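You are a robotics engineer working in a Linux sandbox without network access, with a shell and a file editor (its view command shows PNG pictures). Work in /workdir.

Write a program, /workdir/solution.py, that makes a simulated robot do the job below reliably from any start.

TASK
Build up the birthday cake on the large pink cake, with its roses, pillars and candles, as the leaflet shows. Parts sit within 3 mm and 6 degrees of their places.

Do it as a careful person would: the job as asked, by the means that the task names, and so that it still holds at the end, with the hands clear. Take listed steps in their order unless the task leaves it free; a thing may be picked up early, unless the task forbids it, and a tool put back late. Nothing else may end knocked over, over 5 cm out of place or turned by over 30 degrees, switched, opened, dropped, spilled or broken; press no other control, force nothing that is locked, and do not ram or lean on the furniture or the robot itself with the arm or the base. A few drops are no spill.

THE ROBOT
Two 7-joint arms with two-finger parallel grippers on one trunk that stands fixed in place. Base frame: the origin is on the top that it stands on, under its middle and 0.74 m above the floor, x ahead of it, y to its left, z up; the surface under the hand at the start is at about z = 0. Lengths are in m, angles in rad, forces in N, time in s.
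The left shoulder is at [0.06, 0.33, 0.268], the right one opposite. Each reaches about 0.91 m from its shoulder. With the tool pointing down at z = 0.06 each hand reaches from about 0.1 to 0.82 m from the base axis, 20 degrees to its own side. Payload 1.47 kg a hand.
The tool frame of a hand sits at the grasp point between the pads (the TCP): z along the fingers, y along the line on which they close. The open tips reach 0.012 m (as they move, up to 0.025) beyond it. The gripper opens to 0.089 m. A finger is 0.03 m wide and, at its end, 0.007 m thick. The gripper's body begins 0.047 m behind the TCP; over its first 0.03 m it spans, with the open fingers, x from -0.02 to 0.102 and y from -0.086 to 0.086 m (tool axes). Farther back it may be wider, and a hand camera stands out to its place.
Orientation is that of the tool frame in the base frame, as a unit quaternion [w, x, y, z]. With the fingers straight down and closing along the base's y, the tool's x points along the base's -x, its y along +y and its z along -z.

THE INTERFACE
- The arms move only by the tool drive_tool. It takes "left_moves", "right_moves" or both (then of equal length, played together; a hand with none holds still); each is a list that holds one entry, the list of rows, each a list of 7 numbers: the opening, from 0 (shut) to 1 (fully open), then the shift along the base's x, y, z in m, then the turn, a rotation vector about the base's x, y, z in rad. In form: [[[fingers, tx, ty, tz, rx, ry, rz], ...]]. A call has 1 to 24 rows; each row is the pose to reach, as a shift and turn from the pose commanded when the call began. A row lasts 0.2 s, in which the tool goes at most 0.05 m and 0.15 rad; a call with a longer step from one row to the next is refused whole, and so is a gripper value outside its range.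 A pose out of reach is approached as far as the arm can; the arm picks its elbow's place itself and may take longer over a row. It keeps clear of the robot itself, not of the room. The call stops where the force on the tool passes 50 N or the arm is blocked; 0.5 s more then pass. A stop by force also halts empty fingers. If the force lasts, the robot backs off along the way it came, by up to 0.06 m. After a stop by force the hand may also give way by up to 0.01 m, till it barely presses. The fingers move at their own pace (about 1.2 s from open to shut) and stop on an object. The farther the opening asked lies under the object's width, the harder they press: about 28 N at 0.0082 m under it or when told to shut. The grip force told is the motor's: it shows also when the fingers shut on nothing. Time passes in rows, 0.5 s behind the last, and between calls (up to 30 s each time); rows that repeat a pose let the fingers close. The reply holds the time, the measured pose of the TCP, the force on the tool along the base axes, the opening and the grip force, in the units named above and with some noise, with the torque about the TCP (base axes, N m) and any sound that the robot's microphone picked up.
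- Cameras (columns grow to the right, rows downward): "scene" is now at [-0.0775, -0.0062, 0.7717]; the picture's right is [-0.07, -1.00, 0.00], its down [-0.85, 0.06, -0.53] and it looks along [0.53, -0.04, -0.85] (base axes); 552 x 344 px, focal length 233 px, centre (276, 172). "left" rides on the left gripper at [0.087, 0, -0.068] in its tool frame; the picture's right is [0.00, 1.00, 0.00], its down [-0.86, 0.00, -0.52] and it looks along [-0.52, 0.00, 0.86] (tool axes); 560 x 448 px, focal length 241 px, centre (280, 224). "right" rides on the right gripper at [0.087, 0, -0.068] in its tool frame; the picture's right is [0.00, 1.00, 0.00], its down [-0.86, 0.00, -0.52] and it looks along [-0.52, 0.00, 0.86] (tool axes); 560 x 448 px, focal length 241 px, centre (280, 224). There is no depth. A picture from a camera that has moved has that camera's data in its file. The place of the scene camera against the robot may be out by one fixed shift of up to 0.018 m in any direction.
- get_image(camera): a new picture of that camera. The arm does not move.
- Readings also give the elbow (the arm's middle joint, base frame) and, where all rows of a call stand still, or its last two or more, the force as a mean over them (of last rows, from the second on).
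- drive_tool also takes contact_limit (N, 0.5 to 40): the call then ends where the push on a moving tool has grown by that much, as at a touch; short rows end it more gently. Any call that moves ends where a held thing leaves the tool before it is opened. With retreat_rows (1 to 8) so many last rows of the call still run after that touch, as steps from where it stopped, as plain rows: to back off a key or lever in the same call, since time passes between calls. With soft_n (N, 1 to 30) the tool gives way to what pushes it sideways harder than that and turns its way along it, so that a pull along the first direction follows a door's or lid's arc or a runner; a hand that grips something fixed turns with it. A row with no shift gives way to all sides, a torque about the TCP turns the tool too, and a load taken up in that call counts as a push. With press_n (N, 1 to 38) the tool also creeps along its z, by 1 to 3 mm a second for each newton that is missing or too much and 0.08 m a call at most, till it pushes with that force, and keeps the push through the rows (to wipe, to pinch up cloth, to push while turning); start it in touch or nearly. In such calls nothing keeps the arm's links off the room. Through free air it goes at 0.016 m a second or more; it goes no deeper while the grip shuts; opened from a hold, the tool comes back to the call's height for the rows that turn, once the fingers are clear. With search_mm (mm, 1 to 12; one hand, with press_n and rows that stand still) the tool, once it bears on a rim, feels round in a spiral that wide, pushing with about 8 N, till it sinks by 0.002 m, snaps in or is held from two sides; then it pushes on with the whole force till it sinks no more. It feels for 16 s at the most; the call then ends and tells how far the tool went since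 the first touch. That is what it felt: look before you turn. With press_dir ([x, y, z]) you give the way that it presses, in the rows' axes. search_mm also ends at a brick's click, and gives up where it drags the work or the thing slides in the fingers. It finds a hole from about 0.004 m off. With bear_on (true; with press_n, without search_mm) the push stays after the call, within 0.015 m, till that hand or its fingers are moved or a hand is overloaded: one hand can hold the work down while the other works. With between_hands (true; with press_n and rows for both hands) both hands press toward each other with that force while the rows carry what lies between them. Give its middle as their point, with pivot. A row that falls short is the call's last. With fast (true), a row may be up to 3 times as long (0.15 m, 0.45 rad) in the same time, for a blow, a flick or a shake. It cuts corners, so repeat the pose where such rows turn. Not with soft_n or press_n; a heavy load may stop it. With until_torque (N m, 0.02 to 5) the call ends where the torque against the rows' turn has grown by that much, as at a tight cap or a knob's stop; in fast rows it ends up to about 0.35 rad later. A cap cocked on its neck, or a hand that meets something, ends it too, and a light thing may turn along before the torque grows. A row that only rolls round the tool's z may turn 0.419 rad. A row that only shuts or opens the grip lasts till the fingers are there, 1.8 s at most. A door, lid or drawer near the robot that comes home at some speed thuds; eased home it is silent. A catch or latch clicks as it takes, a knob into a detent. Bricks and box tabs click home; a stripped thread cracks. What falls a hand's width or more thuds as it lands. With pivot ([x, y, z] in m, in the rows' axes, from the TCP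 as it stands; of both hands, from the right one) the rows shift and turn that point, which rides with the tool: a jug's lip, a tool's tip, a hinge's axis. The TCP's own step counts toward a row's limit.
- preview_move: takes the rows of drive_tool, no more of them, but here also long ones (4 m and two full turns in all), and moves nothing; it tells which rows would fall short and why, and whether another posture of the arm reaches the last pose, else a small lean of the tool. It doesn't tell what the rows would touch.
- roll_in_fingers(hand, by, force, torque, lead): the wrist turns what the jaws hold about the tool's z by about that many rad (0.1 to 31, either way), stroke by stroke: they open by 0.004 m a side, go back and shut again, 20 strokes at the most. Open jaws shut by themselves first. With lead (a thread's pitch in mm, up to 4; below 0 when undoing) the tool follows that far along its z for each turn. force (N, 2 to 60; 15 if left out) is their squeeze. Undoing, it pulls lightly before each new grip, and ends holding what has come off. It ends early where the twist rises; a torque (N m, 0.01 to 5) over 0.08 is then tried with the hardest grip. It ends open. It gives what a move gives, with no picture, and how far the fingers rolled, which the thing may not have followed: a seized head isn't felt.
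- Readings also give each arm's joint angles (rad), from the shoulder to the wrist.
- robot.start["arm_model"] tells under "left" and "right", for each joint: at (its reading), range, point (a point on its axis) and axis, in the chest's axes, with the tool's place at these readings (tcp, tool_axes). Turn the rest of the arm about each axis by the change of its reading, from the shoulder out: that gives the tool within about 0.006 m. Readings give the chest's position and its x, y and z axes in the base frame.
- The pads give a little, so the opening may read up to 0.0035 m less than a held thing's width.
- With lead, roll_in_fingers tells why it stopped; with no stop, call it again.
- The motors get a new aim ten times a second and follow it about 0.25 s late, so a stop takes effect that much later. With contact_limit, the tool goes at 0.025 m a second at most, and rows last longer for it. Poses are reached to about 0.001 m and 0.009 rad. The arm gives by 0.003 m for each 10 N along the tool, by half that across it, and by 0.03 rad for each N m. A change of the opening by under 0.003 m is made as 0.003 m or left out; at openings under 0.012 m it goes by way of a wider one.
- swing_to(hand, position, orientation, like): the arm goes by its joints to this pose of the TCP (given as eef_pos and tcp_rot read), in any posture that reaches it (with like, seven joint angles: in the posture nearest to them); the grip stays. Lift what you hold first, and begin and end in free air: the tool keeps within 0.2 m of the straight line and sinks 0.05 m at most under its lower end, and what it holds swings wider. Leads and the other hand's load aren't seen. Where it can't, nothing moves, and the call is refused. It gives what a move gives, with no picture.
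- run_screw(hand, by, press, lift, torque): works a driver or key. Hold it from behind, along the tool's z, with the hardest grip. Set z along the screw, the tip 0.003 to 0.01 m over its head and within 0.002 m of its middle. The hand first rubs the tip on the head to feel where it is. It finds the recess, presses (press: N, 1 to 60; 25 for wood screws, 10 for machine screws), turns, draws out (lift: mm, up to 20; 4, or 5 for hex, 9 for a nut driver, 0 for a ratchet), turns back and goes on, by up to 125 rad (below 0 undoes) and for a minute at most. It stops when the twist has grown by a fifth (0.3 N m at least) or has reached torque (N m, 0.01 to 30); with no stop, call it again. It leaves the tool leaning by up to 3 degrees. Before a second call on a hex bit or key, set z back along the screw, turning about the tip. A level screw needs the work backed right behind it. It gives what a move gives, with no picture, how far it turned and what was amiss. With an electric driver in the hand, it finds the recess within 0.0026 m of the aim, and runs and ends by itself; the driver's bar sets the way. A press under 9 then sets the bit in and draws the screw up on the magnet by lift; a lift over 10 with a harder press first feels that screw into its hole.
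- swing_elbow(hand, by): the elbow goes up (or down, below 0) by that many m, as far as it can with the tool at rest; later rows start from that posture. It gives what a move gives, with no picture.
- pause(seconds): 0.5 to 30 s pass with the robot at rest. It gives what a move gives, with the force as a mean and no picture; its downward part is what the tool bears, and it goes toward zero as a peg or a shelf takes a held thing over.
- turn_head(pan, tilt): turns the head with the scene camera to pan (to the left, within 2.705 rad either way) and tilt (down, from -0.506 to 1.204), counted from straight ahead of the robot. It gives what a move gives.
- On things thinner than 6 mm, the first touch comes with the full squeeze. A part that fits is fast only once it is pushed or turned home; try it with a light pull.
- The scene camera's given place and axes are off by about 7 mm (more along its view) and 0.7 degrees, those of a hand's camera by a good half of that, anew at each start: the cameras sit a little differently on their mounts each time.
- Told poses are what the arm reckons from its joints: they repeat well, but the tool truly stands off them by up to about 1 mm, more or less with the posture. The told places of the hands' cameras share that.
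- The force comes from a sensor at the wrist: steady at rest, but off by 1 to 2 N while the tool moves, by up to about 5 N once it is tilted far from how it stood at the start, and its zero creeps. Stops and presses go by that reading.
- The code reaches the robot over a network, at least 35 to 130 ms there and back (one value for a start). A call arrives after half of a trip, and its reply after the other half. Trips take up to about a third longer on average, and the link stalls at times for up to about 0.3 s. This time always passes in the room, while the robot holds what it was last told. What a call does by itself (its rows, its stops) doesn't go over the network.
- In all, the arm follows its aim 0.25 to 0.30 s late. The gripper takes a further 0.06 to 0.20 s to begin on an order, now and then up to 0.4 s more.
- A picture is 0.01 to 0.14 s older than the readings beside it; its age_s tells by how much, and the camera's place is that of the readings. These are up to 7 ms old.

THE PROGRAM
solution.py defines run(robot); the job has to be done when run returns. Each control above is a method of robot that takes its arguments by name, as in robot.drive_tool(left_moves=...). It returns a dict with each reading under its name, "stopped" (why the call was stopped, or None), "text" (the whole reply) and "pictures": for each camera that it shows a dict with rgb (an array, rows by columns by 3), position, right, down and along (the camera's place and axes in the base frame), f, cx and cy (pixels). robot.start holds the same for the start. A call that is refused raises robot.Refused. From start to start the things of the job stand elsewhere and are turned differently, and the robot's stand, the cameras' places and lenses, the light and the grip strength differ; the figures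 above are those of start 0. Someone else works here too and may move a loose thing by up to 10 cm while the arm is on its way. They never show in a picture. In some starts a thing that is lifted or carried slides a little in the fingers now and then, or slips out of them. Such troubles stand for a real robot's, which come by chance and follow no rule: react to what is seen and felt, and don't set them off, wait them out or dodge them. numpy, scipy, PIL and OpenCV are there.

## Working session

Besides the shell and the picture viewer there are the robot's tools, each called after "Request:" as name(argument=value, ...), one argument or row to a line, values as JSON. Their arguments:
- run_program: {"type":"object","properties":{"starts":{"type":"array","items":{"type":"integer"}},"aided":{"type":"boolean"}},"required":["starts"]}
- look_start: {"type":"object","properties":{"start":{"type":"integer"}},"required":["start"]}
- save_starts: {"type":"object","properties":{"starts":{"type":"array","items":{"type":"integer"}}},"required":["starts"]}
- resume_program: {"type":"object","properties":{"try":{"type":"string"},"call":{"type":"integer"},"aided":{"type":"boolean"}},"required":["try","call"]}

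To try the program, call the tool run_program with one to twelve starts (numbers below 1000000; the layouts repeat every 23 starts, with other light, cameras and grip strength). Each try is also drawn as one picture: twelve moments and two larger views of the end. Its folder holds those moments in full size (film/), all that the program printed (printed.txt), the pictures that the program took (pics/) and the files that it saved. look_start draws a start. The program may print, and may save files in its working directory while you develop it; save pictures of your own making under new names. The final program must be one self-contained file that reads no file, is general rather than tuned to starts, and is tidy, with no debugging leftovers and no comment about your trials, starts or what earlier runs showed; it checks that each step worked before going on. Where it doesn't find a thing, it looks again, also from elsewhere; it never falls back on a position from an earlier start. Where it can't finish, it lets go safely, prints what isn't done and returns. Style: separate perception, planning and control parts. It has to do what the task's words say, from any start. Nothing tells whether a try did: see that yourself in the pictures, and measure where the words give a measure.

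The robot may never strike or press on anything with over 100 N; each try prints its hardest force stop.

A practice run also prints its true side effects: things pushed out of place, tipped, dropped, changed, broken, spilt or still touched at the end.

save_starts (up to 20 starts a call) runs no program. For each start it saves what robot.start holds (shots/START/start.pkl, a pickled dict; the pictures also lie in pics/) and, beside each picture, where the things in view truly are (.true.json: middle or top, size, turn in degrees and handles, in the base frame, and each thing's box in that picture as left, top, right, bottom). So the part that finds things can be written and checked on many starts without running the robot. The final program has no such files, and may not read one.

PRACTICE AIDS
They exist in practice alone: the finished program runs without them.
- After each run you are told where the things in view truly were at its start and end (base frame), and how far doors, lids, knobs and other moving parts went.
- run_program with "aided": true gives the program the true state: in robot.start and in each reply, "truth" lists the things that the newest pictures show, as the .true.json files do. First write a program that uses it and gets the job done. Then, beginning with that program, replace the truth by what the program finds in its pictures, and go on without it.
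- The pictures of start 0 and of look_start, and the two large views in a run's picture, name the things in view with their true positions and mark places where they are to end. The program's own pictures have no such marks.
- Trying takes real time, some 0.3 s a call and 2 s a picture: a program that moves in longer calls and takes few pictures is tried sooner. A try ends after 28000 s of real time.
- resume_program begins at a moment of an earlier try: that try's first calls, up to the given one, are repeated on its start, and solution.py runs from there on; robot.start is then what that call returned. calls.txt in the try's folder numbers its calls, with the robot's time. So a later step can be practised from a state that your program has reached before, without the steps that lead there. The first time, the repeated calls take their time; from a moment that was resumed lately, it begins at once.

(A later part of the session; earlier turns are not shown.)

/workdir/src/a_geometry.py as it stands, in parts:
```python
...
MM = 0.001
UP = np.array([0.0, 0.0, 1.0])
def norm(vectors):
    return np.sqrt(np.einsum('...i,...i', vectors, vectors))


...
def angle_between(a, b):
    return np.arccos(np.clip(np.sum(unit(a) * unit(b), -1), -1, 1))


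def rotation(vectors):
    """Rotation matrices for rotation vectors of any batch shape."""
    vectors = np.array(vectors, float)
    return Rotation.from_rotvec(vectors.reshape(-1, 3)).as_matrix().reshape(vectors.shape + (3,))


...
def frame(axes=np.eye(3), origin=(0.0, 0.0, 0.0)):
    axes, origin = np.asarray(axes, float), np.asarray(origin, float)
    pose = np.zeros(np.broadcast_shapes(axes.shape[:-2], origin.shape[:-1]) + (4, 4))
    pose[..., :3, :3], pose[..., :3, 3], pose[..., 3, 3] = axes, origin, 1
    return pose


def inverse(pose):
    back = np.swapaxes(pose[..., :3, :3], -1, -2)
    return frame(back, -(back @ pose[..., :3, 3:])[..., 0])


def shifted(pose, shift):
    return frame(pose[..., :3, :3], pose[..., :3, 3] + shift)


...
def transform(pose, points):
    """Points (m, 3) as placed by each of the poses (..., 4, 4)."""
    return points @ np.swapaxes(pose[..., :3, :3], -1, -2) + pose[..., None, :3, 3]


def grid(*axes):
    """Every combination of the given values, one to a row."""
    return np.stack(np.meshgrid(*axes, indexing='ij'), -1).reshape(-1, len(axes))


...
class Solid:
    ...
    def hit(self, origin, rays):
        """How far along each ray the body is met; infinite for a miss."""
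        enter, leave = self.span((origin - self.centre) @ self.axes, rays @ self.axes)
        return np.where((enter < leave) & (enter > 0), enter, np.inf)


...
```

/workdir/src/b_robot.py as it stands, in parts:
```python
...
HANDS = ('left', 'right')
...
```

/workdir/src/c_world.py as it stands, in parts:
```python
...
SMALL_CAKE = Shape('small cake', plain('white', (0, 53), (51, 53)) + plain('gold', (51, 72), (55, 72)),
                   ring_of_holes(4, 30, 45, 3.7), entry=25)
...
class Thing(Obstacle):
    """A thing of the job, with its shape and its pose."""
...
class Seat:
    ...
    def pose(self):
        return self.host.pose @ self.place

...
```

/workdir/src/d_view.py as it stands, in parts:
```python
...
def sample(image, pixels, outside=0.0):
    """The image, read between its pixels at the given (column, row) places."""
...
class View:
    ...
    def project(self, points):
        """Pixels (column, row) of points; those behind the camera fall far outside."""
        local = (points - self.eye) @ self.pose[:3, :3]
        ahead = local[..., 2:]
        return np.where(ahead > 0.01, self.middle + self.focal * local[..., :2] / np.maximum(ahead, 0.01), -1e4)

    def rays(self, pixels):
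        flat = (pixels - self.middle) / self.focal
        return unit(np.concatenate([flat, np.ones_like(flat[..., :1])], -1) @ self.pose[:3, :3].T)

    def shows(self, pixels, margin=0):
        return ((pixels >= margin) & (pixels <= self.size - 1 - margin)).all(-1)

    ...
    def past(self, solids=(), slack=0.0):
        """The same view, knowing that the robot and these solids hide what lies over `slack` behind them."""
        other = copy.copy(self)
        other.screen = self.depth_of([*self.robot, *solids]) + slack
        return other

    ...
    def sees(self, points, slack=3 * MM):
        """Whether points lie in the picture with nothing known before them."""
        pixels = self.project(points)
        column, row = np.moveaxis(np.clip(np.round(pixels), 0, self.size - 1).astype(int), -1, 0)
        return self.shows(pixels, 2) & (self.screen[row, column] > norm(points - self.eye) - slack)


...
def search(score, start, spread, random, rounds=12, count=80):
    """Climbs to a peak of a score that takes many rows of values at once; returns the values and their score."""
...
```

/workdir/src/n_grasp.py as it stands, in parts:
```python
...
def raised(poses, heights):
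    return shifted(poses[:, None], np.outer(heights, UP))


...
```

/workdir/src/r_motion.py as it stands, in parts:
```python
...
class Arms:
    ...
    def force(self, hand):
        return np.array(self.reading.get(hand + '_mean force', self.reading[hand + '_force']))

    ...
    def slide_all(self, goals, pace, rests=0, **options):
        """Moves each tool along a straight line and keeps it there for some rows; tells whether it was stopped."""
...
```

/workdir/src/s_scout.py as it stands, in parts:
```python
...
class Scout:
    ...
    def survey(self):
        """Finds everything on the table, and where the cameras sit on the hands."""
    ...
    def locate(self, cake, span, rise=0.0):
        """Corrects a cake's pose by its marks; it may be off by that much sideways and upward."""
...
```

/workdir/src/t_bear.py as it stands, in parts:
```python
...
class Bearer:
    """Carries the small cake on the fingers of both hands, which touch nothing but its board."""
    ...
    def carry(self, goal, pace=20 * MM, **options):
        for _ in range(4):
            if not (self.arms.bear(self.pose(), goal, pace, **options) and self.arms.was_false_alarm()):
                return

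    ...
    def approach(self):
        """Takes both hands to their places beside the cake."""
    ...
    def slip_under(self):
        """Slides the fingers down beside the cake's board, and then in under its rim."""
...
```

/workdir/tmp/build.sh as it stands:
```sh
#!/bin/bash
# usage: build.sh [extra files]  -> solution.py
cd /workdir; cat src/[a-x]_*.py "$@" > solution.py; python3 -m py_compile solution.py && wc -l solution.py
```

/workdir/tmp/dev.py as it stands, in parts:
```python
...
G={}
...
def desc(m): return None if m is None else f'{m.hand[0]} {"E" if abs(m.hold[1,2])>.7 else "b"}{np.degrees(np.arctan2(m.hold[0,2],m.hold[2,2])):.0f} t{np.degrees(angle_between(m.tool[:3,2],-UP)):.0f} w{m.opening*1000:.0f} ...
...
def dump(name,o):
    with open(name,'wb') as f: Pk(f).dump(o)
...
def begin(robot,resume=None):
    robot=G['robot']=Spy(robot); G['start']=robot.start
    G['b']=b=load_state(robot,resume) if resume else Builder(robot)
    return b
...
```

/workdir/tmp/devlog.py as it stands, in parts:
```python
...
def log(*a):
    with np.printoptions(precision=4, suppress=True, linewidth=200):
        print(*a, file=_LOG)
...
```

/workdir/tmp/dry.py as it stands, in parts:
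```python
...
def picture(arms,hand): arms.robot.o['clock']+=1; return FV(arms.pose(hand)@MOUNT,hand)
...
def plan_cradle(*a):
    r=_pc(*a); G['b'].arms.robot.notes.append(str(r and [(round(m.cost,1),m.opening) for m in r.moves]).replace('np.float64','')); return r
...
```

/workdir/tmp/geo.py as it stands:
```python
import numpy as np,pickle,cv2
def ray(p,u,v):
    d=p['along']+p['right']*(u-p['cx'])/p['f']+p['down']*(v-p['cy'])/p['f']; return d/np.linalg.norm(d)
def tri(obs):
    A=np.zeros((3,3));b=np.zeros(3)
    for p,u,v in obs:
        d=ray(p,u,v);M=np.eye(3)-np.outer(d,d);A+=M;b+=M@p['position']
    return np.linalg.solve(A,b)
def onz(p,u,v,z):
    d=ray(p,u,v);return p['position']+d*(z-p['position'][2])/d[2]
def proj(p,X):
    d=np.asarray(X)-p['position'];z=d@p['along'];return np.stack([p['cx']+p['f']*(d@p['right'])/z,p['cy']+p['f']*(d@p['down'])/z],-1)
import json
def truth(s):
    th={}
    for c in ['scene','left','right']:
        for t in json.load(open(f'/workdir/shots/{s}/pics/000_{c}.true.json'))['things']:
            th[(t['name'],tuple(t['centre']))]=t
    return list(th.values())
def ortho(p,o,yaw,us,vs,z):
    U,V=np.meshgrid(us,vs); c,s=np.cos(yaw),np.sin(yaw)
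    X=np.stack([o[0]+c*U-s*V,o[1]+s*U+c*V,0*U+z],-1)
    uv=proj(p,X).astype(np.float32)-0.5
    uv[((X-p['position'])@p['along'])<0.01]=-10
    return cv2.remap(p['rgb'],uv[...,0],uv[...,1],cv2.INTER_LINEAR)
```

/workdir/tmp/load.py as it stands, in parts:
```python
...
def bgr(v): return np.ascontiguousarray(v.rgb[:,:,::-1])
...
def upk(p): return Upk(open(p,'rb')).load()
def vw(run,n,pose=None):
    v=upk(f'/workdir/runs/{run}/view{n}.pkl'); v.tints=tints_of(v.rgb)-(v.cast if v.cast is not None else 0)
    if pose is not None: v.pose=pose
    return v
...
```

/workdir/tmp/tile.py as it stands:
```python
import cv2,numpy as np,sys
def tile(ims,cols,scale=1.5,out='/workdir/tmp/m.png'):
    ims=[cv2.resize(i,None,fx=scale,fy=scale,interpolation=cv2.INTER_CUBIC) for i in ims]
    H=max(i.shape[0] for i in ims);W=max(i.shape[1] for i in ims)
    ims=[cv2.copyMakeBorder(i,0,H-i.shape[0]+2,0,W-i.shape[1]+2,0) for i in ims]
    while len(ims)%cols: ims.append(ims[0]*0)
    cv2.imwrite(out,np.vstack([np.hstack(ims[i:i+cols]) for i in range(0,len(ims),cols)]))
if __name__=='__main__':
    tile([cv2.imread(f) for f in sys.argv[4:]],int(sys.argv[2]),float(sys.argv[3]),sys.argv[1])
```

```bash
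cd /workdir; cat > tmp/r3.py <<'EOF'
def tr():
    t=[x for x in G['robot'].truth or [] if 'small white' in x['name']]
    return t and (t[0]['centre'],t[0].get('tilt'))
def run(robot):
    b=begin(robot); sc=b.scout; sc.survey(); seat=sc.seats[3][0]; A=b.arms
    sc.locate(sc.small,20*MM)
    plan=plan_cradle(b.handling,sc.small,seat)
    if plan is None: print('noplan'); return
    B=Bearer(A,sc.small,plan); B.approach(); B.slip_under(); S=[]
    def snap(tag):
        V=[A.picture(h) for h in HANDS]; S.append((tag,[v.n for v in V],B.pose(),{h:A.pose(h) for h in HANDS},tr())); log('* SNAP',tag,tr(),A.force('left'),A.force('right'))
        dump('snaps.pkl',(S,B.holds,[desc(m) for m in plan.moves]))
    snap('ref')
    lifted, aloft = raised(B.way[:1], [14 * MM, (B.way[-2] - B.way[0])[2, 3]])[0]
    B.carry(lifted,2*MM); snap('lift'); B.carry(aloft); snap('aloft'); B.carry(B.way[-2]); snap('over')
    B.carry(shifted(B.way[-2],-UP*40*MM)); snap('low')
    for d in (12,22,30,38):
        A.slide_all({'left':shifted(A.pose('left'),UP*d*MM/2),'right':shifted(A.pose('right'),-UP*d*MM/2)},2*MM,2); snap(f'up{d}')
        A.slide_all({'left':shifted(A.pose('left'),-UP*d*MM/2),'right':shifted(A.pose('right'),UP*d*MM/2)},2*MM,2); snap(f'back{d}')
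    print([desc(m) for m in plan.moves],[(s[0],s[-1] and s[-1][1]) for s in S])
EOF
bash tmp/build.sh tmp/devlog.py tmp/dev.py tmp/r3.py
```

```text
2911 solution.py
```

Request:
run_program(
  starts=[2,10,13,17,18,19],
  aided=true,
)

```text
start 2: the program ran to its end; ended at 202 s after 123 calls; force stops 0; side effects: cake top is still touched; picture: runs/030_start2/film.png
truly, at the start (base frame, m): large pink cake middle [0.462, 0.155, 0.049], turned 0.0 degrees; spiked cake pillar middle [0.672, -0.207, 0.013], turned 110.0 degrees; spiked cake pillar middle [0.375, -0.003, 0.021], turned 103.0 degrees; spiked cake pillar middle [0.424, -0.15, 0.021], turned 175.0 degrees; spiked cake pillar middle [0.323, -0.065, 0.011], turned -179.0 degrees; red sugar rose middle [0.528, -0.149, 0.029], turned 17.0 degrees; yellow sugar rose middle [0.611, -0.272, 0.029], turned -80.0 degrees; red sugar rose middle [0.583, -0.167, 0.025], turned -175.0 degrees; yellow sugar rose middle [0.48, -0.148, 0.029], turned -40.0 degrees; red sugar rose middle [0.619, -0.008, 0.029], turned -45.0 degrees; yellow sugar rose middle [0.494, -0.201, 0.029], turned 118.0 degrees; separator plate middle [0.51, -0.041, 0.03], turned 88.0 degrees; small white cake middle [0.468, 0.441, 0.066], turned 88.0 degrees; gold candle holder middle [0.653, 0.299, 0.027], turned 177.0 degrees; blue twist candle middle [0.64, 0.359, 0.039], turned 88.0 degrees; gold candle holder middle [0.627, 0.252, 0.027], turned -130.0 degrees
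truly, at the end (base frame, m): large pink cake middle [0.462, 0.155, 0.049], turned 0.0 degrees; spiked cake pillar middle [0.672, -0.207, 0.013], turned 110.0 degrees; spiked cake pillar middle [0.375, -0.003, 0.021], turned 103.0 degrees; spiked cake pillar middle [0.424, -0.15, 0.021], turned 175.0 degrees; spiked cake pillar middle [0.323, -0.065, 0.011], turned -179.0 degrees; red sugar rose middle [0.528, -0.149, 0.029], turned 17.0 degrees; red sugar rose middle [0.583, -0.167, 0.025], turned -175.0 degrees; yellow sugar rose middle [0.48, -0.148, 0.029], turned -40.0 degrees; red sugar rose middle [0.619, -0.008, 0.029], turned -45.0 degrees; yellow sugar rose middle [0.494, -0.201, 0.029], turned 118.0 degrees; separator plate middle [0.51, -0.041, 0.03], turned 88.0 degrees; small white cake middle [0.462, 0.156, 0.189], turned 91.0 degrees; gold candle holder middle [0.627, 0.252, 0.027], turned -130.0 degrees; slate grey cake board middle [0.517, 0.149, 0.023], turned 88.0 degrees; cake leaflet middle [0.216, -0.068, 0.133], turned 91.0 degrees
['l b30 t30 w86 c1.6', 'r b-30 t30 w72 c1.7'] [('ref', 1), ('lift', 0), ('aloft', 1), ('over', 2), ('low', 2), ('up12', 4), ('back12', 2), ('up22', 9), ('back22', 3), ('up30', 13), ('back30', 2), ('up38', 20), ('back38', 2)]

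start 10: the program ran to its end; ended at 204 s after 130 calls; force stops 0; side effects: cake top is still touched; picture: runs/030_start10/film.png
truly, at the start (base frame, m): large pink cake middle [0.487, -0.034, 0.049], turned 133.0 degrees; spiked cake pillar middle [0.707, -0.434, 0.014], turned 13.0 degrees; spiked cake pillar middle [0.605, -0.253, 0.021], turned -75.0 degrees; spiked cake pillar middle [0.703, -0.064, 0.02], turned 145.0 degrees; spiked cake pillar middle [0.408, -0.178, 0.036], turned -79.0 degrees; red sugar rose middle [0.689, -0.116, 0.029], turned -122.0 degrees; yellow sugar rose middle [0.518, -0.203, 0.029], turned 52.0 degrees; red sugar rose middle [0.737, -0.183, 0.024], turned 25.0 degrees; yellow sugar rose middle [0.67, -0.351, 0.029], turned -41.0 degrees; red sugar rose middle [0.734, -0.354, 0.029], turned -46.0 degrees; yellow sugar rose middle [0.739, -0.324, 0.029], turned 4.0 degrees; separator plate middle [0.617, -0.173, 0.03], turned 133.0 degrees; small white cake middle [0.246, 0.138, 0.066], turned 133.0 degrees; gold candle holder middle [0.26, -0.12, 0.008], turned 134.0 degrees; blue twist candle middle [0.426, 0.202, 0.039], turned 133.0 degrees; gold candle holder middle [0.442, 0.18, 0.027], turned 38.0 degrees
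truly, at the end (base frame, m): large pink cake middle [0.487, -0.034, 0.049], turned 133.0 degrees; spiked cake pillar middle [0.706, -0.434, 0.014], turned 11.0 degrees; spiked cake pillar middle [0.605, -0.253, 0.021], turned -75.0 degrees; spiked cake pillar middle [0.703, -0.064, 0.02], turned 145.0 degrees; spiked cake pillar middle [0.408, -0.178, 0.036], turned -79.0 degrees; red sugar rose middle [0.689, -0.116, 0.029], turned -122.0 degrees; yellow sugar rose middle [0.518, -0.203, 0.029], turned 52.0 degrees; yellow sugar rose middle [0.67, -0.351, 0.029], turned -41.0 degrees; red sugar rose middle [0.734, -0.354, 0.029], turned -46.0 degrees; yellow sugar rose middle [0.739, -0.324, 0.029], turned 4.0 degrees; separator plate middle [0.617, -0.173, 0.03], turned 133.0 degrees; small white cake middle [0.498, -0.037, 0.148], turned 138.0 degrees; gold candle holder middle [0.26, -0.12, 0.008], turned 134.0 degrees; gold candle holder middle [0.442, 0.18, 0.027], turned 38.0 degrees; gold candle holder middle [0.202, 0.232, 0.027], turned -34.0 degrees; slate grey cake board middle [0.487, -0.034, 0.023], turned 133.0 degrees
['l b-24 t24 w86 c3.8', 'r b30 t30 w86 c1.6'] [('ref', 0), ('lift', 1), ('aloft', 1), ('over', 1), ('low', 1), ('up12', 7), ('back12', 2), ('up22', 13), ('back22', 3), ('up30', 18), ('back30', 5), ('up38', 44), ('back38', 32)]

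start 13: the program ran to its end; ended at 202 s after 126 calls; force stops 0; side effects: cake top is still touched; picture: runs/030_start13/film.png
truly, at the start (base frame, m): large pink cake middle [0.428, -0.055, 0.049], turned 132.0 degrees; spiked cake pillar middle [0.579, -0.449, 0.019], turned -86.0 degrees; spiked cake pillar middle [0.643, -0.336, 0.022], turned -144.0 degrees; spiked cake pillar middle [0.586, -0.015, 0.019], turned -60.0 degrees; spiked cake pillar middle [0.599, -0.289, 0.022], turned 143.0 degrees; red sugar rose middle [0.664, -0.121, 0.029], turned 116.0 degrees; yellow sugar rose middle [0.672, -0.368, 0.029], turned 41.0 degrees; red sugar rose middle [0.772, -0.293, 0.029], turned 100.0 degrees; yellow sugar rose middle [0.447, -0.411, 0.014], turned -26.0 degrees; red sugar rose middle [0.641, -0.426, 0.029], turned 138.0 degrees; yellow sugar rose middle [0.802, -0.239, 0.016], turned 138.0 degrees; separator plate middle [0.556, -0.195, 0.03], turned 132.0 degrees; small white cake middle [0.188, 0.119, 0.066], turned 132.0 degrees; gold candle holder middle [0.581, -0.103, 0.027], turned 37.0 degrees; blue twist candle middle [0.368, 0.181, 0.039], turned 132.0 degrees; gold candle holder middle [0.327, 0.074, 0.027], turned 116.0 degrees
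truly, at the end (base frame, m): large pink cake middle [0.428, -0.055, 0.049], turned 132.0 degrees; spiked cake pillar middle [0.579, -0.449, 0.019], turned -86.0 degrees; spiked cake pillar middle [0.64, -0.338, 0.021], turned -143.0 degrees; spiked cake pillar middle [0.584, -0.012, 0.019], turned -60.0 degrees; spiked cake pillar middle [0.595, -0.286, 0.021], turned 144.0 degrees; red sugar rose middle [0.664, -0.121, 0.029], turned 116.0 degrees; yellow sugar rose middle [0.447, -0.411, 0.014], turned -26.0 degrees; separator plate middle [0.556, -0.195, 0.03], turned 132.0 degrees; small white cake middle [0.428, -0.066, 0.148], turned 134.0 degrees; gold candle holder middle [0.581, -0.103, 0.027], turned 37.0 degrees; blue twist candle middle [0.368, 0.181, 0.039], turned 132.0 degrees; gold candle holder middle [0.327, 0.074, 0.027], turned 116.0 degrees; gold candle holder middle [0.142, 0.211, 0.027], turned 0.0 degrees; slate grey cake board middle [0.428, -0.055, 0.023], turned 132.0 degrees; cake leaflet middle [0.415, -0.545, 0.133], turned 128.0 degrees
['l b-30 t30 w55 c3.7', 'r b30 t30 w86 c2.2'] [('ref', 0), ('lift', 1), ('aloft', 1), ('over', 2), ('low', 2), ('up12', 5), ('back12', 1), ('up22', 11), ('back22', 2), ('up30', 16), ('back30', 3), ('up38', 42), ('back38', 32)]

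start 17: the program ran to its end; ended at 188 s after 125 calls; force stops 0; side effects: cake top is still touched; picture: runs/030_start17/film.png
truly, at the start (base frame, m): large pink cake middle [0.465, -0.033, 0.049], turned 136.0 degrees; spiked cake pillar middle [0.685, -0.356, 0.021], turned -1.0 degrees; spiked cake pillar middle [0.653, -0.301, 0.021], turned 58.0 degrees; spiked cake pillar middle [0.689, -0.258, 0.021], turned -136.0 degrees; spiked cake pillar middle [0.626, -0.267, 0.021], turned 88.0 degrees; red sugar rose middle [0.66, -0.409, 0.029], turned 71.0 degrees; yellow sugar rose middle [0.588, -0.34, 0.029], turned -159.0 degrees; red sugar rose middle [0.658, -0.004, 0.019], turned 109.0 degrees; yellow sugar rose middle [0.66, -0.073, 0.029], turned 53.0 degrees; red sugar rose middle [0.747, -0.313, 0.029], turned -111.0 degrees; yellow sugar rose middle [0.503, -0.218, 0.029], turned -70.0 degrees; separator plate middle [0.602, -0.165, 0.03], turned 136.0 degrees; small white cake middle [0.215, 0.125, 0.066], turned 136.0 degrees; gold candle holder middle [0.328, 0.093, 0.027], turned 61.0 degrees; blue twist candle middle [0.39, 0.199, 0.039], turned 136.0 degrees; gold candle holder middle [0.271, -0.066, 0.017], turned 92.0 degrees
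truly, at the end (base frame, m): large pink cake middle [0.465, -0.033, 0.049], turned 136.0 degrees; spiked cake pillar middle [0.685, -0.356, 0.021], turned -1.0 degrees; spiked cake pillar middle [0.689, -0.258, 0.021], turned -136.0 degrees; yellow sugar rose middle [0.588, -0.34, 0.029], turned -159.0 degrees; yellow sugar rose middle [0.66, -0.073, 0.029], turned 53.0 degrees; yellow sugar rose middle [0.503, -0.218, 0.029], turned -70.0 degrees; separator plate middle [0.602, -0.165, 0.03], turned 136.0 degrees; small white cake middle [0.464, -0.034, 0.188], turned 135.0 degrees; blue twist candle middle [0.39, 0.199, 0.039], turned 136.0 degrees; gold candle holder middle [0.271, -0.066, 0.017], turned 92.0 degrees; blue twist candle middle [0.354, 0.234, 0.039], turned 136.0 degrees; blue twist candle middle [0.318, 0.268, 0.039], turned 136.0 degrees; slate grey cake board middle [0.465, -0.033, 0.023], turned 136.0 degrees; cake leaflet middle [0.473, -0.506, 0.133], turned 134.0 degrees
['l b-24 t24 w86 c3.5', 'r b-36 t36 w86 c3.1'] [('ref', 1), ('lift', 1), ('aloft', 1), ('over', 1), ('low', 1), ('up12', 6), ('back12', 1), ('up22', 10), ('back22', 1), ('up30', 14), ('back30', 2), ('up38', 18), ('back38', 2)]

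start 18: the program ran to its end; ended at 207 s after 127 calls; force stops 0; side effects: cake top is still touched; picture: runs/030_start18/film.png
truly, at the start (base frame, m): large pink cake middle [0.5, 0.041, 0.049], turned 43.0 degrees; spiked cake pillar middle [0.707, -0.363, 0.021], turned -169.0 degrees; spiked cake pillar middle [0.575, -0.339, 0.021], turned -120.0 degrees; spiked cake pillar middle [0.729, -0.079, 0.019], turned 90.0 degrees; spiked cake pillar middle [0.691, -0.021, 0.014], turned -41.0 degrees; red sugar rose middle [0.744, -0.322, 0.029], turned -92.0 degrees; yellow sugar rose middle [0.643, -0.059, 0.029], turned -146.0 degrees; red sugar rose middle [0.689, -0.119, 0.029], turned 105.0 degrees; yellow sugar rose middle [0.632, -0.438, 0.01], turned 136.0 degrees; red sugar rose middle [0.458, -0.235, 0.029], turned 170.0 degrees; yellow sugar rose middle [0.852, -0.227, 0.029], turned 133.0 degrees; separator plate middle [0.598, -0.166, 0.03], turned 135.0 degrees; small white cake middle [0.216, 0.131, 0.066], turned 135.0 degrees; gold candle holder middle [0.391, 0.313, 0.017], turned 57.0 degrees; blue twist candle middle [0.392, 0.202, 0.039], turned 135.0 degrees; gold candle holder middle [0.244, -0.015, 0.027], turned 42.0 degrees
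truly, at the end (base frame, m): large pink cake middle [0.5, 0.04, 0.049], turned 43.0 degrees; spiked cake pillar middle [0.707, -0.363, 0.021], turned -169.0 degrees; spiked cake pillar middle [0.575, -0.339, 0.021], turned -120.0 degrees; spiked cake pillar middle [0.729, -0.079, 0.019], turned 90.0 degrees; spiked cake pillar middle [0.692, -0.021, 0.014], turned -42.0 degrees; yellow sugar rose middle [0.643, -0.059, 0.029], turned -146.0 degrees; red sugar rose middle [0.689, -0.119, 0.029], turned 105.0 degrees; yellow sugar rose middle [0.632, -0.438, 0.01], turned 136.0 degrees; red sugar rose middle [0.458, -0.235, 0.029], turned 170.0 degrees; separator plate middle [0.598, -0.166, 0.03], turned 135.0 degrees; small white cake middle [0.503, 0.037, 0.151], turned 135.0 degrees; gold candle holder middle [0.391, 0.313, 0.017], turned 57.0 degrees; gold candle holder middle [0.244, -0.015, 0.027], turned 42.0 degrees; gold candle holder middle [0.152, 0.211, 0.027], turned 79.0 degrees; blue twist candle middle [0.322, 0.272, 0.039], turned 135.0 degrees; gold candle holder middle [0.189, 0.25, 0.027], turned 79.0 degrees
['l b-36 t36 w72 c3.6', 'r b30 t30 w86 c2.2'] [('ref', 1), ('lift', 0), ('aloft', 1), ('over', 1), ('low', 1), ('up12', 7), ('back12', 1), ('up22', 13), ('back22', 2), ('up30', 18), ('back30', 3), ('up38', 42), ('back38', 36)]

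start 19: the program ran to its end; ended at 192 s after 125 calls; force stops 0; side effects: cake top is still touched; picture: runs/030_start19/film.png
truly, at the start (base frame, m): large pink cake middle [0.497, 0.161, 0.049], turned 88.0 degrees; spiked cake pillar middle [0.469, -0.227, 0.022], turned 110.0 degrees; spiked cake pillar middle [0.408, -0.285, 0.011], turned 104.0 degrees; spiked cake pillar middle [0.43, -0.153, 0.021], turned -63.0 degrees; spiked cake pillar middle [0.493, -0.157, 0.021], turned -170.0 degrees; red sugar rose middle [0.286, -0.171, 0.011], turned 93.0 degrees; yellow sugar rose middle [0.513, -0.207, 0.028], turned -137.0 degrees; red sugar rose middle [0.656, 0.156, 0.019], turned -120.0 degrees; yellow sugar rose middle [0.613, -0.073, 0.029], turned 174.0 degrees; red sugar rose middle [0.403, 0.002, 0.029], turned 113.0 degrees; yellow sugar rose middle [0.622, -0.181, 0.029], turned -63.0 degrees; separator plate middle [0.491, -0.029, 0.03], turned 88.0 degrees; small white cake middle [0.448, 0.452, 0.066], turned 88.0 degrees; gold candle holder middle [0.459, 0.339, 0.027], turned -143.0 degrees; blue twist candle middle [0.62, 0.371, 0.039], turned 88.0 degrees; gold candle holder middle [0.664, 0.423, 0.017], turned 51.0 degrees
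truly, at the end (base frame, m): large pink cake middle [0.497, 0.161, 0.049], turned 88.0 degrees; spiked cake pillar middle [0.469, -0.227, 0.022], turned 110.0 degrees; spiked cake pillar middle [0.408, -0.285, 0.011], turned 104.0 degrees; spiked cake pillar middle [0.43, -0.153, 0.021], turned -63.0 degrees; spiked cake pillar middle [0.493, -0.157, 0.021], turned -170.0 degrees; red sugar rose middle [0.286, -0.171, 0.011], turned 93.0 degrees; yellow sugar rose middle [0.513, -0.206, 0.028], turned -136.0 degrees; red sugar rose middle [0.656, 0.156, 0.019], turned -120.0 degrees; yellow sugar rose middle [0.613, -0.073, 0.029], turned 174.0 degrees; red sugar rose middle [0.403, 0.002, 0.029], turned 113.0 degrees; yellow sugar rose middle [0.622, -0.181, 0.029], turned -63.0 degrees; separator plate middle [0.491, -0.029, 0.03], turned 88.0 degrees; small white cake middle [0.496, 0.162, 0.188], turned 88.0 degrees; slate grey cake board middle [0.497, 0.161, 0.023], turned 88.0 degrees; cake leaflet middle [0.172, -0.032, 0.133], turned 88.0 degrees
['l b30 t30 w86 c1.6', 'r b-36 t36 w55 c5.0'] [('ref', 1), ('lift', 0), ('aloft', 2), ('over', 2), ('low', 2), ('up12', 4), ('back12', 3), ('up22', 9), ('back22', 3), ('up30', 12), ('back30', 4), ('up38', 16), ('back38', 3)]
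```

```bash
cd /workdir; cat > tmp/t87.py <<'EOF'
exec(open('/workdir/tmp/load.py').read())
rows=[]
for run in sys.argv[1:]:
    S,holds,ds=upk(f'runs/{run}/snaps.pkl'); D={s[0]:s for s in S}
    for k in (0,1):
        rows.append(np.hstack([cv2.resize(bgr(vw(run,D[t][1][k])),None,fx=.6,fy=.6,interpolation=cv2.INTER_AREA) for t in ('ref','lift','over','up30')]))
cv2.imwrite('tmp/m.png',np.vstack(rows))
EOF
python3 tmp/t87.py 030_start2 030_start18
```

```text
(no output)
```

View /workdir/tmp/m.png

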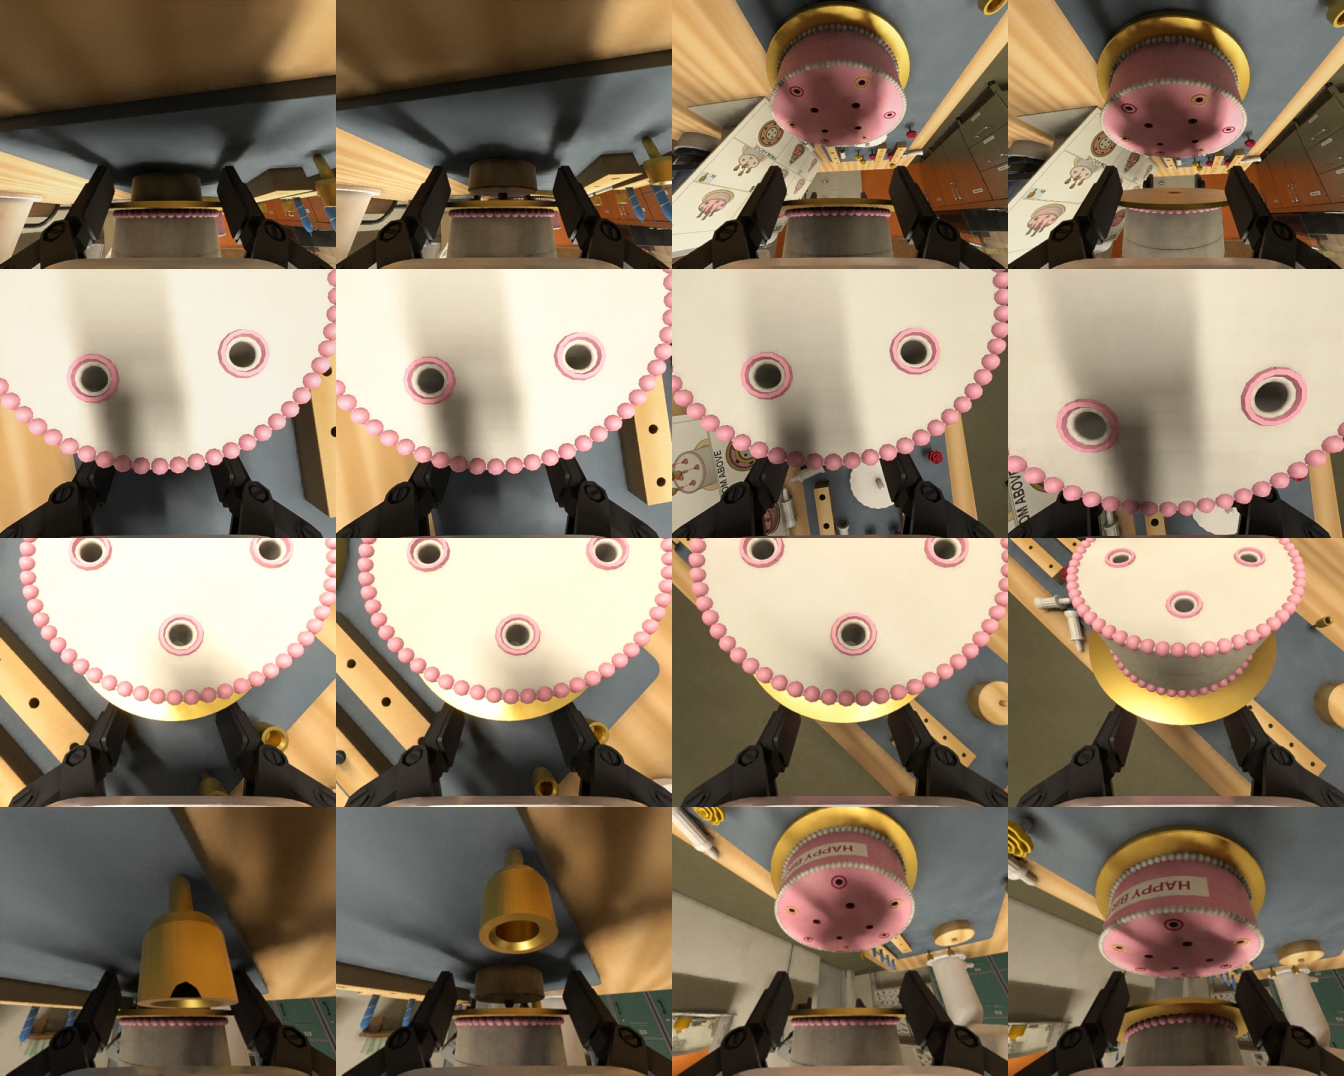

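```bash
cd /workdir; cat > tmp/t88.py <<'EOF'
exec(open('/workdir/tmp/load.py').read())
class Portrait:
    """How the small cake's surface shows to the hands' cameras as they take it up."""
    def __init__(self, views, cake, random):
        self.marks=[]
        for view in views:
            pixels=grid(*(np.arange(4,size-4,5.0) for size in view.size)); rays=view.rays(pixels)
            depths=np.min([solid.hit(view.eye,rays) for solid in cake.solids],0)
            points=view.eye+rays*np.minimum(depths,1)[:,None]
            usable=(depths<1)&view.past().sees(points)
            chroma=view.tints[...,1:]
            busy=sample(norm(cv2.GaussianBlur(chroma,(0,0),2)-cv2.GaussianBlur(chroma,(0,0),BW)),pixels)*usable
            chosen=random.choice(len(pixels),N,p=busy/busy.sum())
            self.marks.append((transform(inverse(cake.pose),points[chosen]),sample(view.tints,pixels[chosen])))
    def find(self,views,pose,random):
        pivot=frame(origin=UP*SMALL_CAKE.length)
        def poses(values): return pose@pivot@frame(rotation(values[...,3:]),values[...,:3])@inverse(pivot)
        def score(values):
            total=0
            for view,(points,tints) in zip(views,self.marks):
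                pixels=view.project(transform(poses(values),points))
                d=norm((sample(view.tints,pixels)-tints)*W)
                total=total+((BAR-d/(d+HALF))*view.shows(pixels)).mean(1)
            return total-K*norm(values/scale)**2
        scale=np.array([2*MM,2*MM,3*MM,.1,.1,.02])
        tilts=grid([0],[0],np.arange(-2,3)*4*MM,*[np.radians(np.arange(-15,16,3))]*2,[0])
        best=max((search(score,s,scale*0.5,random,14,80) for s in (np.zeros(6),tilts[score(tilts).argmax()])),key=lambda r:r[1])
        return poses(best[0]),best[1]
N,BW,W,HALF,BAR,K=300,12,np.array([.1,1,1],np.float32),.1,.55,.0005
for a in sys.argv[2:]: exec(a)
for s in eval(sys.argv[1]):
    run=f'030_start{s}'; S,holds,ds=upk(f'runs/{run}/snaps.pkl'); R=np.random.default_rng(0)
    P=Portrait([vw(run,n) for n in S[0][1]],Thing(SMALL_CAKE,S[0][2]),R); out=[]; e0=S[0][2][:3,3]-UP*.0275-S[0][4][0]
    for tag,ns,pose,tools,tr in S[:-2]:
        t0=time.time(); p,f=P.find([vw(run,n) for n in ns],pose,R); c=p[:3,3]+p[:3,2]*.0275
        out.append(f'{tag}:{np.degrees(angle_between(p[:3,2],-UP)):.0f}/{tr[1]} e{norm(c-tr[0]-e0)*1000:.1f} f{f:.2f}')
    print(s,[d[2:6] for d in ds],' | '.join(out),f'{time.time()-t0:.1f}s')
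EOF
python3 tmp/t88.py "[2,10,13,17,18,19]"
```

```text
2 ['b30 ', 'b-30'] ref:0/1 e0.1 f1.10 | lift:0/0 e1.3 f0.57 | aloft:1/1 e1.2 f0.24 | over:2/2 e1.2 f0.30 | low:2/2 e1.0 f0.27 | up12:4/4 e1.1 f0.21 | back12:3/2 e1.0 f0.25 | up22:8/9 e1.6 f0.13 | back22:3/3 e1.5 f0.26 | up30:12/13 e2.1 f0.05 | back30:3/2 e0.4 f0.29 0.2s
10 ['b-24', 'b30 '] ref:0/0 e0.0 f1.10 | lift:0/1 e1.2 f0.48 | aloft:0/1 e1.0 f0.28 | over:1/1 e0.5 f0.25 | low:1/1 e0.7 f0.20 | up12:6/7 e0.4 f0.12 | back12:1/2 e0.6 f0.23 | up22:12/13 e0.5 f0.15 | back22:2/3 e0.8 f0.28 | up30:18/18 e1.2 f0.13 | back30:4/5 e0.9 f0.25 0.2s
13 ['b-30', 'b30 '] ref:0/0 e0.0 f1.10 | lift:1/1 e0.6 f0.51 | aloft:1/1 e0.4 f0.28 | over:2/2 e0.7 f0.28 | low:2/2 e0.8 f0.27 | up12:5/5 e1.0 f0.24 | back12:1/1 e0.8 f0.26 | up22:11/11 e1.4 f0.21 | back22:2/2 e0.6 f0.28 | up30:16/16 e1.9 f0.17 | back30:2/3 e0.9 f0.25 0.2s
17 ['b-24', 'b-36'] ref:0/1 e0.0 f1.10 | lift:1/1 e1.0 f0.56 | aloft:1/1 e1.4 f0.35 | over:2/1 e0.3 f0.29 | low:1/1 e1.3 f0.22 | up12:6/6 e1.3 f0.23 | back12:1/1 e0.8 f0.31 | up22:10/10 e1.9 f0.12 | back22:2/1 e1.6 f0.29 | up30:14/14 e1.1 f0.10 | back30:3/2 e1.9 f0.27 0.2s
18 ['b-36', 'b30 '] ref:0/1 e0.0 f1.10 | lift:0/0 e1.3 f0.48 | aloft:1/1 e0.8 f0.22 | over:1/1 e0.4 f0.22 | low:1/1 e1.3 f0.20 | up12:7/7 e0.9 f0.14 | back12:2/1 e0.5 f0.24 | up22:13/13 e1.9 f0.09 | back22:3/2 e0.6 f0.18 | up30:17/18 e1.5 f0.06 | back30:4/3 e1.2 f0.19 0.1s
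19 ['b30 ', 'b-36'] ref:0/1 e0.0 f1.10 | lift:1/0 e2.0 f0.50 | aloft:1/2 e2.7 f0.29 | over:2/2 e1.3 f0.25 | low:2/2 e1.8 f0.22 | up12:4/4 e1.9 f0.21 | back12:2/3 e2.2 f0.22 | up22:8/9 e1.6 f0.11 | back22:3/3 e2.0 f0.25 | up30:11/12 e1.7 f0.05 | back30:3/4 e2.3 f0.21 0.2s
```

```bash
cd /workdir; sed -i 's/for tag,ns,pose,tools,tr in S\[:-2\]:/for tag,ns,pose,tools,tr in S[1:]:/; s/t0=time.time(); p,f=P.find(\[vw(run,n) for n in ns\],pose,R)/t0=time.time(); p,f=P.find([vw(run,n) for n in sel(ns)],pose,R)/; s/P=Portrait(\[vw(run,n) for n in S\[0\]\[1\]\]/sel=lambda ns:[n for n,d in zip(ns,ds) if ONLY is None or (d[3]=="-")==ONLY]\n    if not sel([0,1]): continue\n    P=Portrait([vw(run,n) for n in sel(S[0][1])]/; s/^N,BW/ONLY=None\nN,BW/' tmp/t88.py; sed -i "s/out.append(f'{tag}:/out.append(f'/" tmp/t88.py; echo outer; python3 tmp/t88.py "[2,10,13,17,18,19]" ONLY=False; echo outer2;  python3 tmp/t88.py "[2,10,13,17,18,19]" ONLY=False HALF=.25 BAR=.5; echo both;  python3 tmp/t88.py "[2,10,13,17,18,19]" HALF=.25 BAR=.5
```

```text
outer
2 ['b30 ', 'b-30'] 0/0 e1.1 f0.22 | 1/1 e1.9 f0.10 | 2/2 e0.4 f0.11 | 2/2 e2.0 f0.13 | 6/4 e3.6 f0.05 | 3/2 e1.5 f0.11 | 6/9 e2.4 f0.00 | 4/3 e3.2 f0.11 | 11/13 e2.4 f-0.07 | 3/2 e1.0 f0.11 | 16/20 e4.1 f-0.14 | 1/2 e1.2 f0.11 0.1s
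10 ['b-24', 'b30 '] 0/1 e0.8 f0.22 | 0/1 e0.8 f0.11 | 1/1 e1.2 f0.08 | 1/1 e1.2 f0.09 | 7/7 e1.0 f0.06 | 2/2 e1.7 f0.08 | 11/13 e1.8 f0.02 | 3/3 e1.8 f0.08 | 17/18 e1.3 f-0.01 | 4/5 e2.2 f0.07 | 18/44 e47.9 f-0.02 | 50/32 e57.4 f-0.13 0.1s
13 ['b-30', 'b30 '] 1/1 e0.9 f0.24 | 1/1 e1.9 f0.16 | 2/2 e1.2 f0.14 | 1/2 e1.9 f0.16 | 5/5 e2.2 f0.14 | 1/1 e2.7 f0.15 | 11/11 e3.6 f0.13 | 2/2 e1.9 f0.17 | 16/16 e1.7 f0.09 | 2/3 e2.8 f0.15 | 16/42 e44.7 f-0.00 | 26/32 e63.1 f-0.03 0.1s
18 ['b-36', 'b30 '] 0/0 e0.4 f0.22 | 1/1 e1.1 f0.14 | 1/1 e1.3 f0.12 | 1/1 e1.8 f0.12 | 6/7 e4.2 f0.07 | 1/1 e0.7 f0.12 | 13/13 e1.8 f0.03 | 2/2 e1.7 f0.11 | 15/18 e1.7 f0.01 | 3/3 e2.0 f0.12 | 16/42 e49.2 f-0.01 | 28/36 e59.5 f-0.05 0.1s
19 ['b30 ', 'b-36'] 1/0 e0.6 f0.16 | 2/2 e1.0 f0.06 | 1/2 e1.6 f0.10 | 2/2 e1.0 f0.08 | 3/4 e2.3 f0.05 | 3/3 e2.6 f0.08 | 6/9 e1.8 f0.02 | 3/3 e1.0 f0.09 | 10/12 e2.0 f-0.05 | 3/4 e1.6 f0.09 | 12/16 e4.3 f-0.08 | 3/3 e1.5 f0.09 0.1s
outer2
2 ['b30 ', 'b-30'] 0/0 e0.8 f0.31 | 1/1 e1.8 f0.22 | 2/2 e0.7 f0.24 | 2/2 e1.8 f0.25 | 5/4 e2.8 f0.19 | 3/2 e1.5 f0.23 | 6/9 e2.4 f0.14 | 4/3 e3.4 f0.23 | 7/13 e7.2 f0.07 | 3/2 e1.0 f0.24 | 12/20 e8.9 f-0.01 | 1/2 e3.2 f0.24 0.1s
10 ['b-24', 'b30 '] 0/1 e0.9 f0.31 | 0/1 e0.8 f0.23 | 1/1 e1.2 f0.20 | 1/1 e0.9 f0.21 | 7/7 e0.9 f0.19 | 1/2 e1.0 f0.20 | 10/13 e2.5 f0.17 | 3/3 e1.5 f0.20 | 17/18 e1.6 f0.14 | 4/5 e2.3 f0.20 | 17/44 e44.7 f-0.01 | 15/32 e52.2 f-0.15 0.1s
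13 ['b-30', 'b30 '] 1/1 e1.4 f0.33 | 1/1 e1.9 f0.28 | 2/2 e0.6 f0.27 | 1/2 e2.3 f0.28 | 5/5 e2.2 f0.27 | 1/1 e2.8 f0.27 | 10/11 e3.6 f0.25 | 2/2 e1.8 f0.28 | 16/16 e2.0 f0.22 | 2/3 e2.8 f0.27 | 19/42 e40.5 f0.01 | 27/32 e56.8 f-0.02 0.1s
18 ['b-36', 'b30 '] 0/0 e0.7 f0.32 | 1/1 e1.1 f0.26 | 1/1 e1.3 f0.24 | 1/1 e1.8 f0.25 | 7/7 e1.2 f0.21 | 1/1 e0.6 f0.24 | 11/13 e1.1 f0.17 | 2/2 e1.7 f0.24 | 15/18 e1.1 f0.17 | 3/3 e2.0 f0.24 | 14/42 e47.2 f-0.01 | 29/36 e57.5 f-0.03 0.1s
19 ['b30 ', 'b-36'] 1/0 e0.6 f0.27 | 2/2 e1.0 f0.20 | 2/2 e1.5 f0.23 | 2/2 e2.2 f0.21 | 3/4 e2.3 f0.19 | 3/3 e5.1 f0.21 | 6/9 e1.8 f0.16 | 2/3 e1.1 f0.22 | 7/12 e7.1 f0.09 | 4/4 e3.1 f0.22 | 11/16 e5.1 f0.07 | 3/3 e1.2 f0.21 0.1s
both
2 ['b30 ', 'b-30'] 0/0 e1.3 f0.71 | 1/1 e1.2 f0.49 | 2/2 e1.2 f0.54 | 3/2 e1.0 f0.51 | 4/4 e1.1 f0.44 | 3/2 e1.0 f0.50 | 8/9 e1.6 f0.37 | 3/3 e1.5 f0.50 | 13/13 e2.1 f0.29 | 3/2 e0.4 f0.52 | 19/20 e1.2 f0.22 | 1/2 e1.0 f0.50 0.2s
10 ['b-24', 'b30 '] 0/1 e1.2 f0.62 | 0/1 e1.0 f0.49 | 1/1 e0.5 f0.47 | 1/1 e0.7 f0.44 | 6/7 e0.4 f0.38 | 1/2 e0.6 f0.46 | 12/13 e0.5 f0.40 | 2/3 e0.8 f0.50 | 18/18 e1.3 f0.39 | 4/5 e0.9 f0.48 | 10/44 e48.7 f-0.05 | 37/32 e40.1 f-0.15 0.2s
13 ['b-30', 'b30 '] 1/1 e0.6 f0.68 | 1/1 e0.4 f0.51 | 2/2 e0.7 f0.52 | 2/2 e0.8 f0.51 | 5/5 e1.2 f0.48 | 1/1 e0.8 f0.50 | 11/11 e1.4 f0.45 | 2/2 e0.6 f0.52 | 16/16 e2.1 f0.42 | 2/3 e1.0 f0.50 | 13/42 e45.7 f0.04 | 26/32 e32.0 f0.05 0.2s
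17 ['b-24', 'b-36'] 1/1 e1.0 f0.68 | 1/1 e1.4 f0.54 | 1/1 e0.3 f0.51 | 1/1 e1.3 f0.46 | 6/6 e1.3 f0.45 | 1/1 e0.7 f0.53 | 10/10 e1.8 f0.34 | 2/1 e1.6 f0.51 | 14/14 e1.1 f0.32 | 3/2 e1.8 f0.48 | 17/18 e1.7 f0.29 | 3/2 e1.7 f0.42 0.2s
18 ['b-36', 'b30 '] 0/0 e1.2 f0.67 | 1/1 e0.9 f0.48 | 1/1 e0.4 f0.47 | 1/1 e1.2 f0.46 | 7/7 e0.8 f0.42 | 2/1 e0.5 f0.48 | 12/13 e2.0 f0.36 | 3/2 e0.6 f0.44 | 17/18 e1.5 f0.33 | 4/3 e1.2 f0.45 | 40/42 e18.2 f0.02 | 16/36 e32.3 f-0.09 0.2s
19 ['b30 ', 'b-36'] 1/0 e2.0 f0.65 | 1/2 e2.6 f0.50 | 2/2 e1.4 f0.48 | 2/2 e1.8 f0.47 | 4/4 e2.0 f0.44 | 2/3 e2.2 f0.46 | 8/9 e1.6 f0.33 | 3/3 e2.0 f0.47 | 11/12 e1.7 f0.28 | 3/4 e2.3 f0.45 | 15/16 e1.7 f0.23 | 4/3 e1.5 f0.45 0.2s
```

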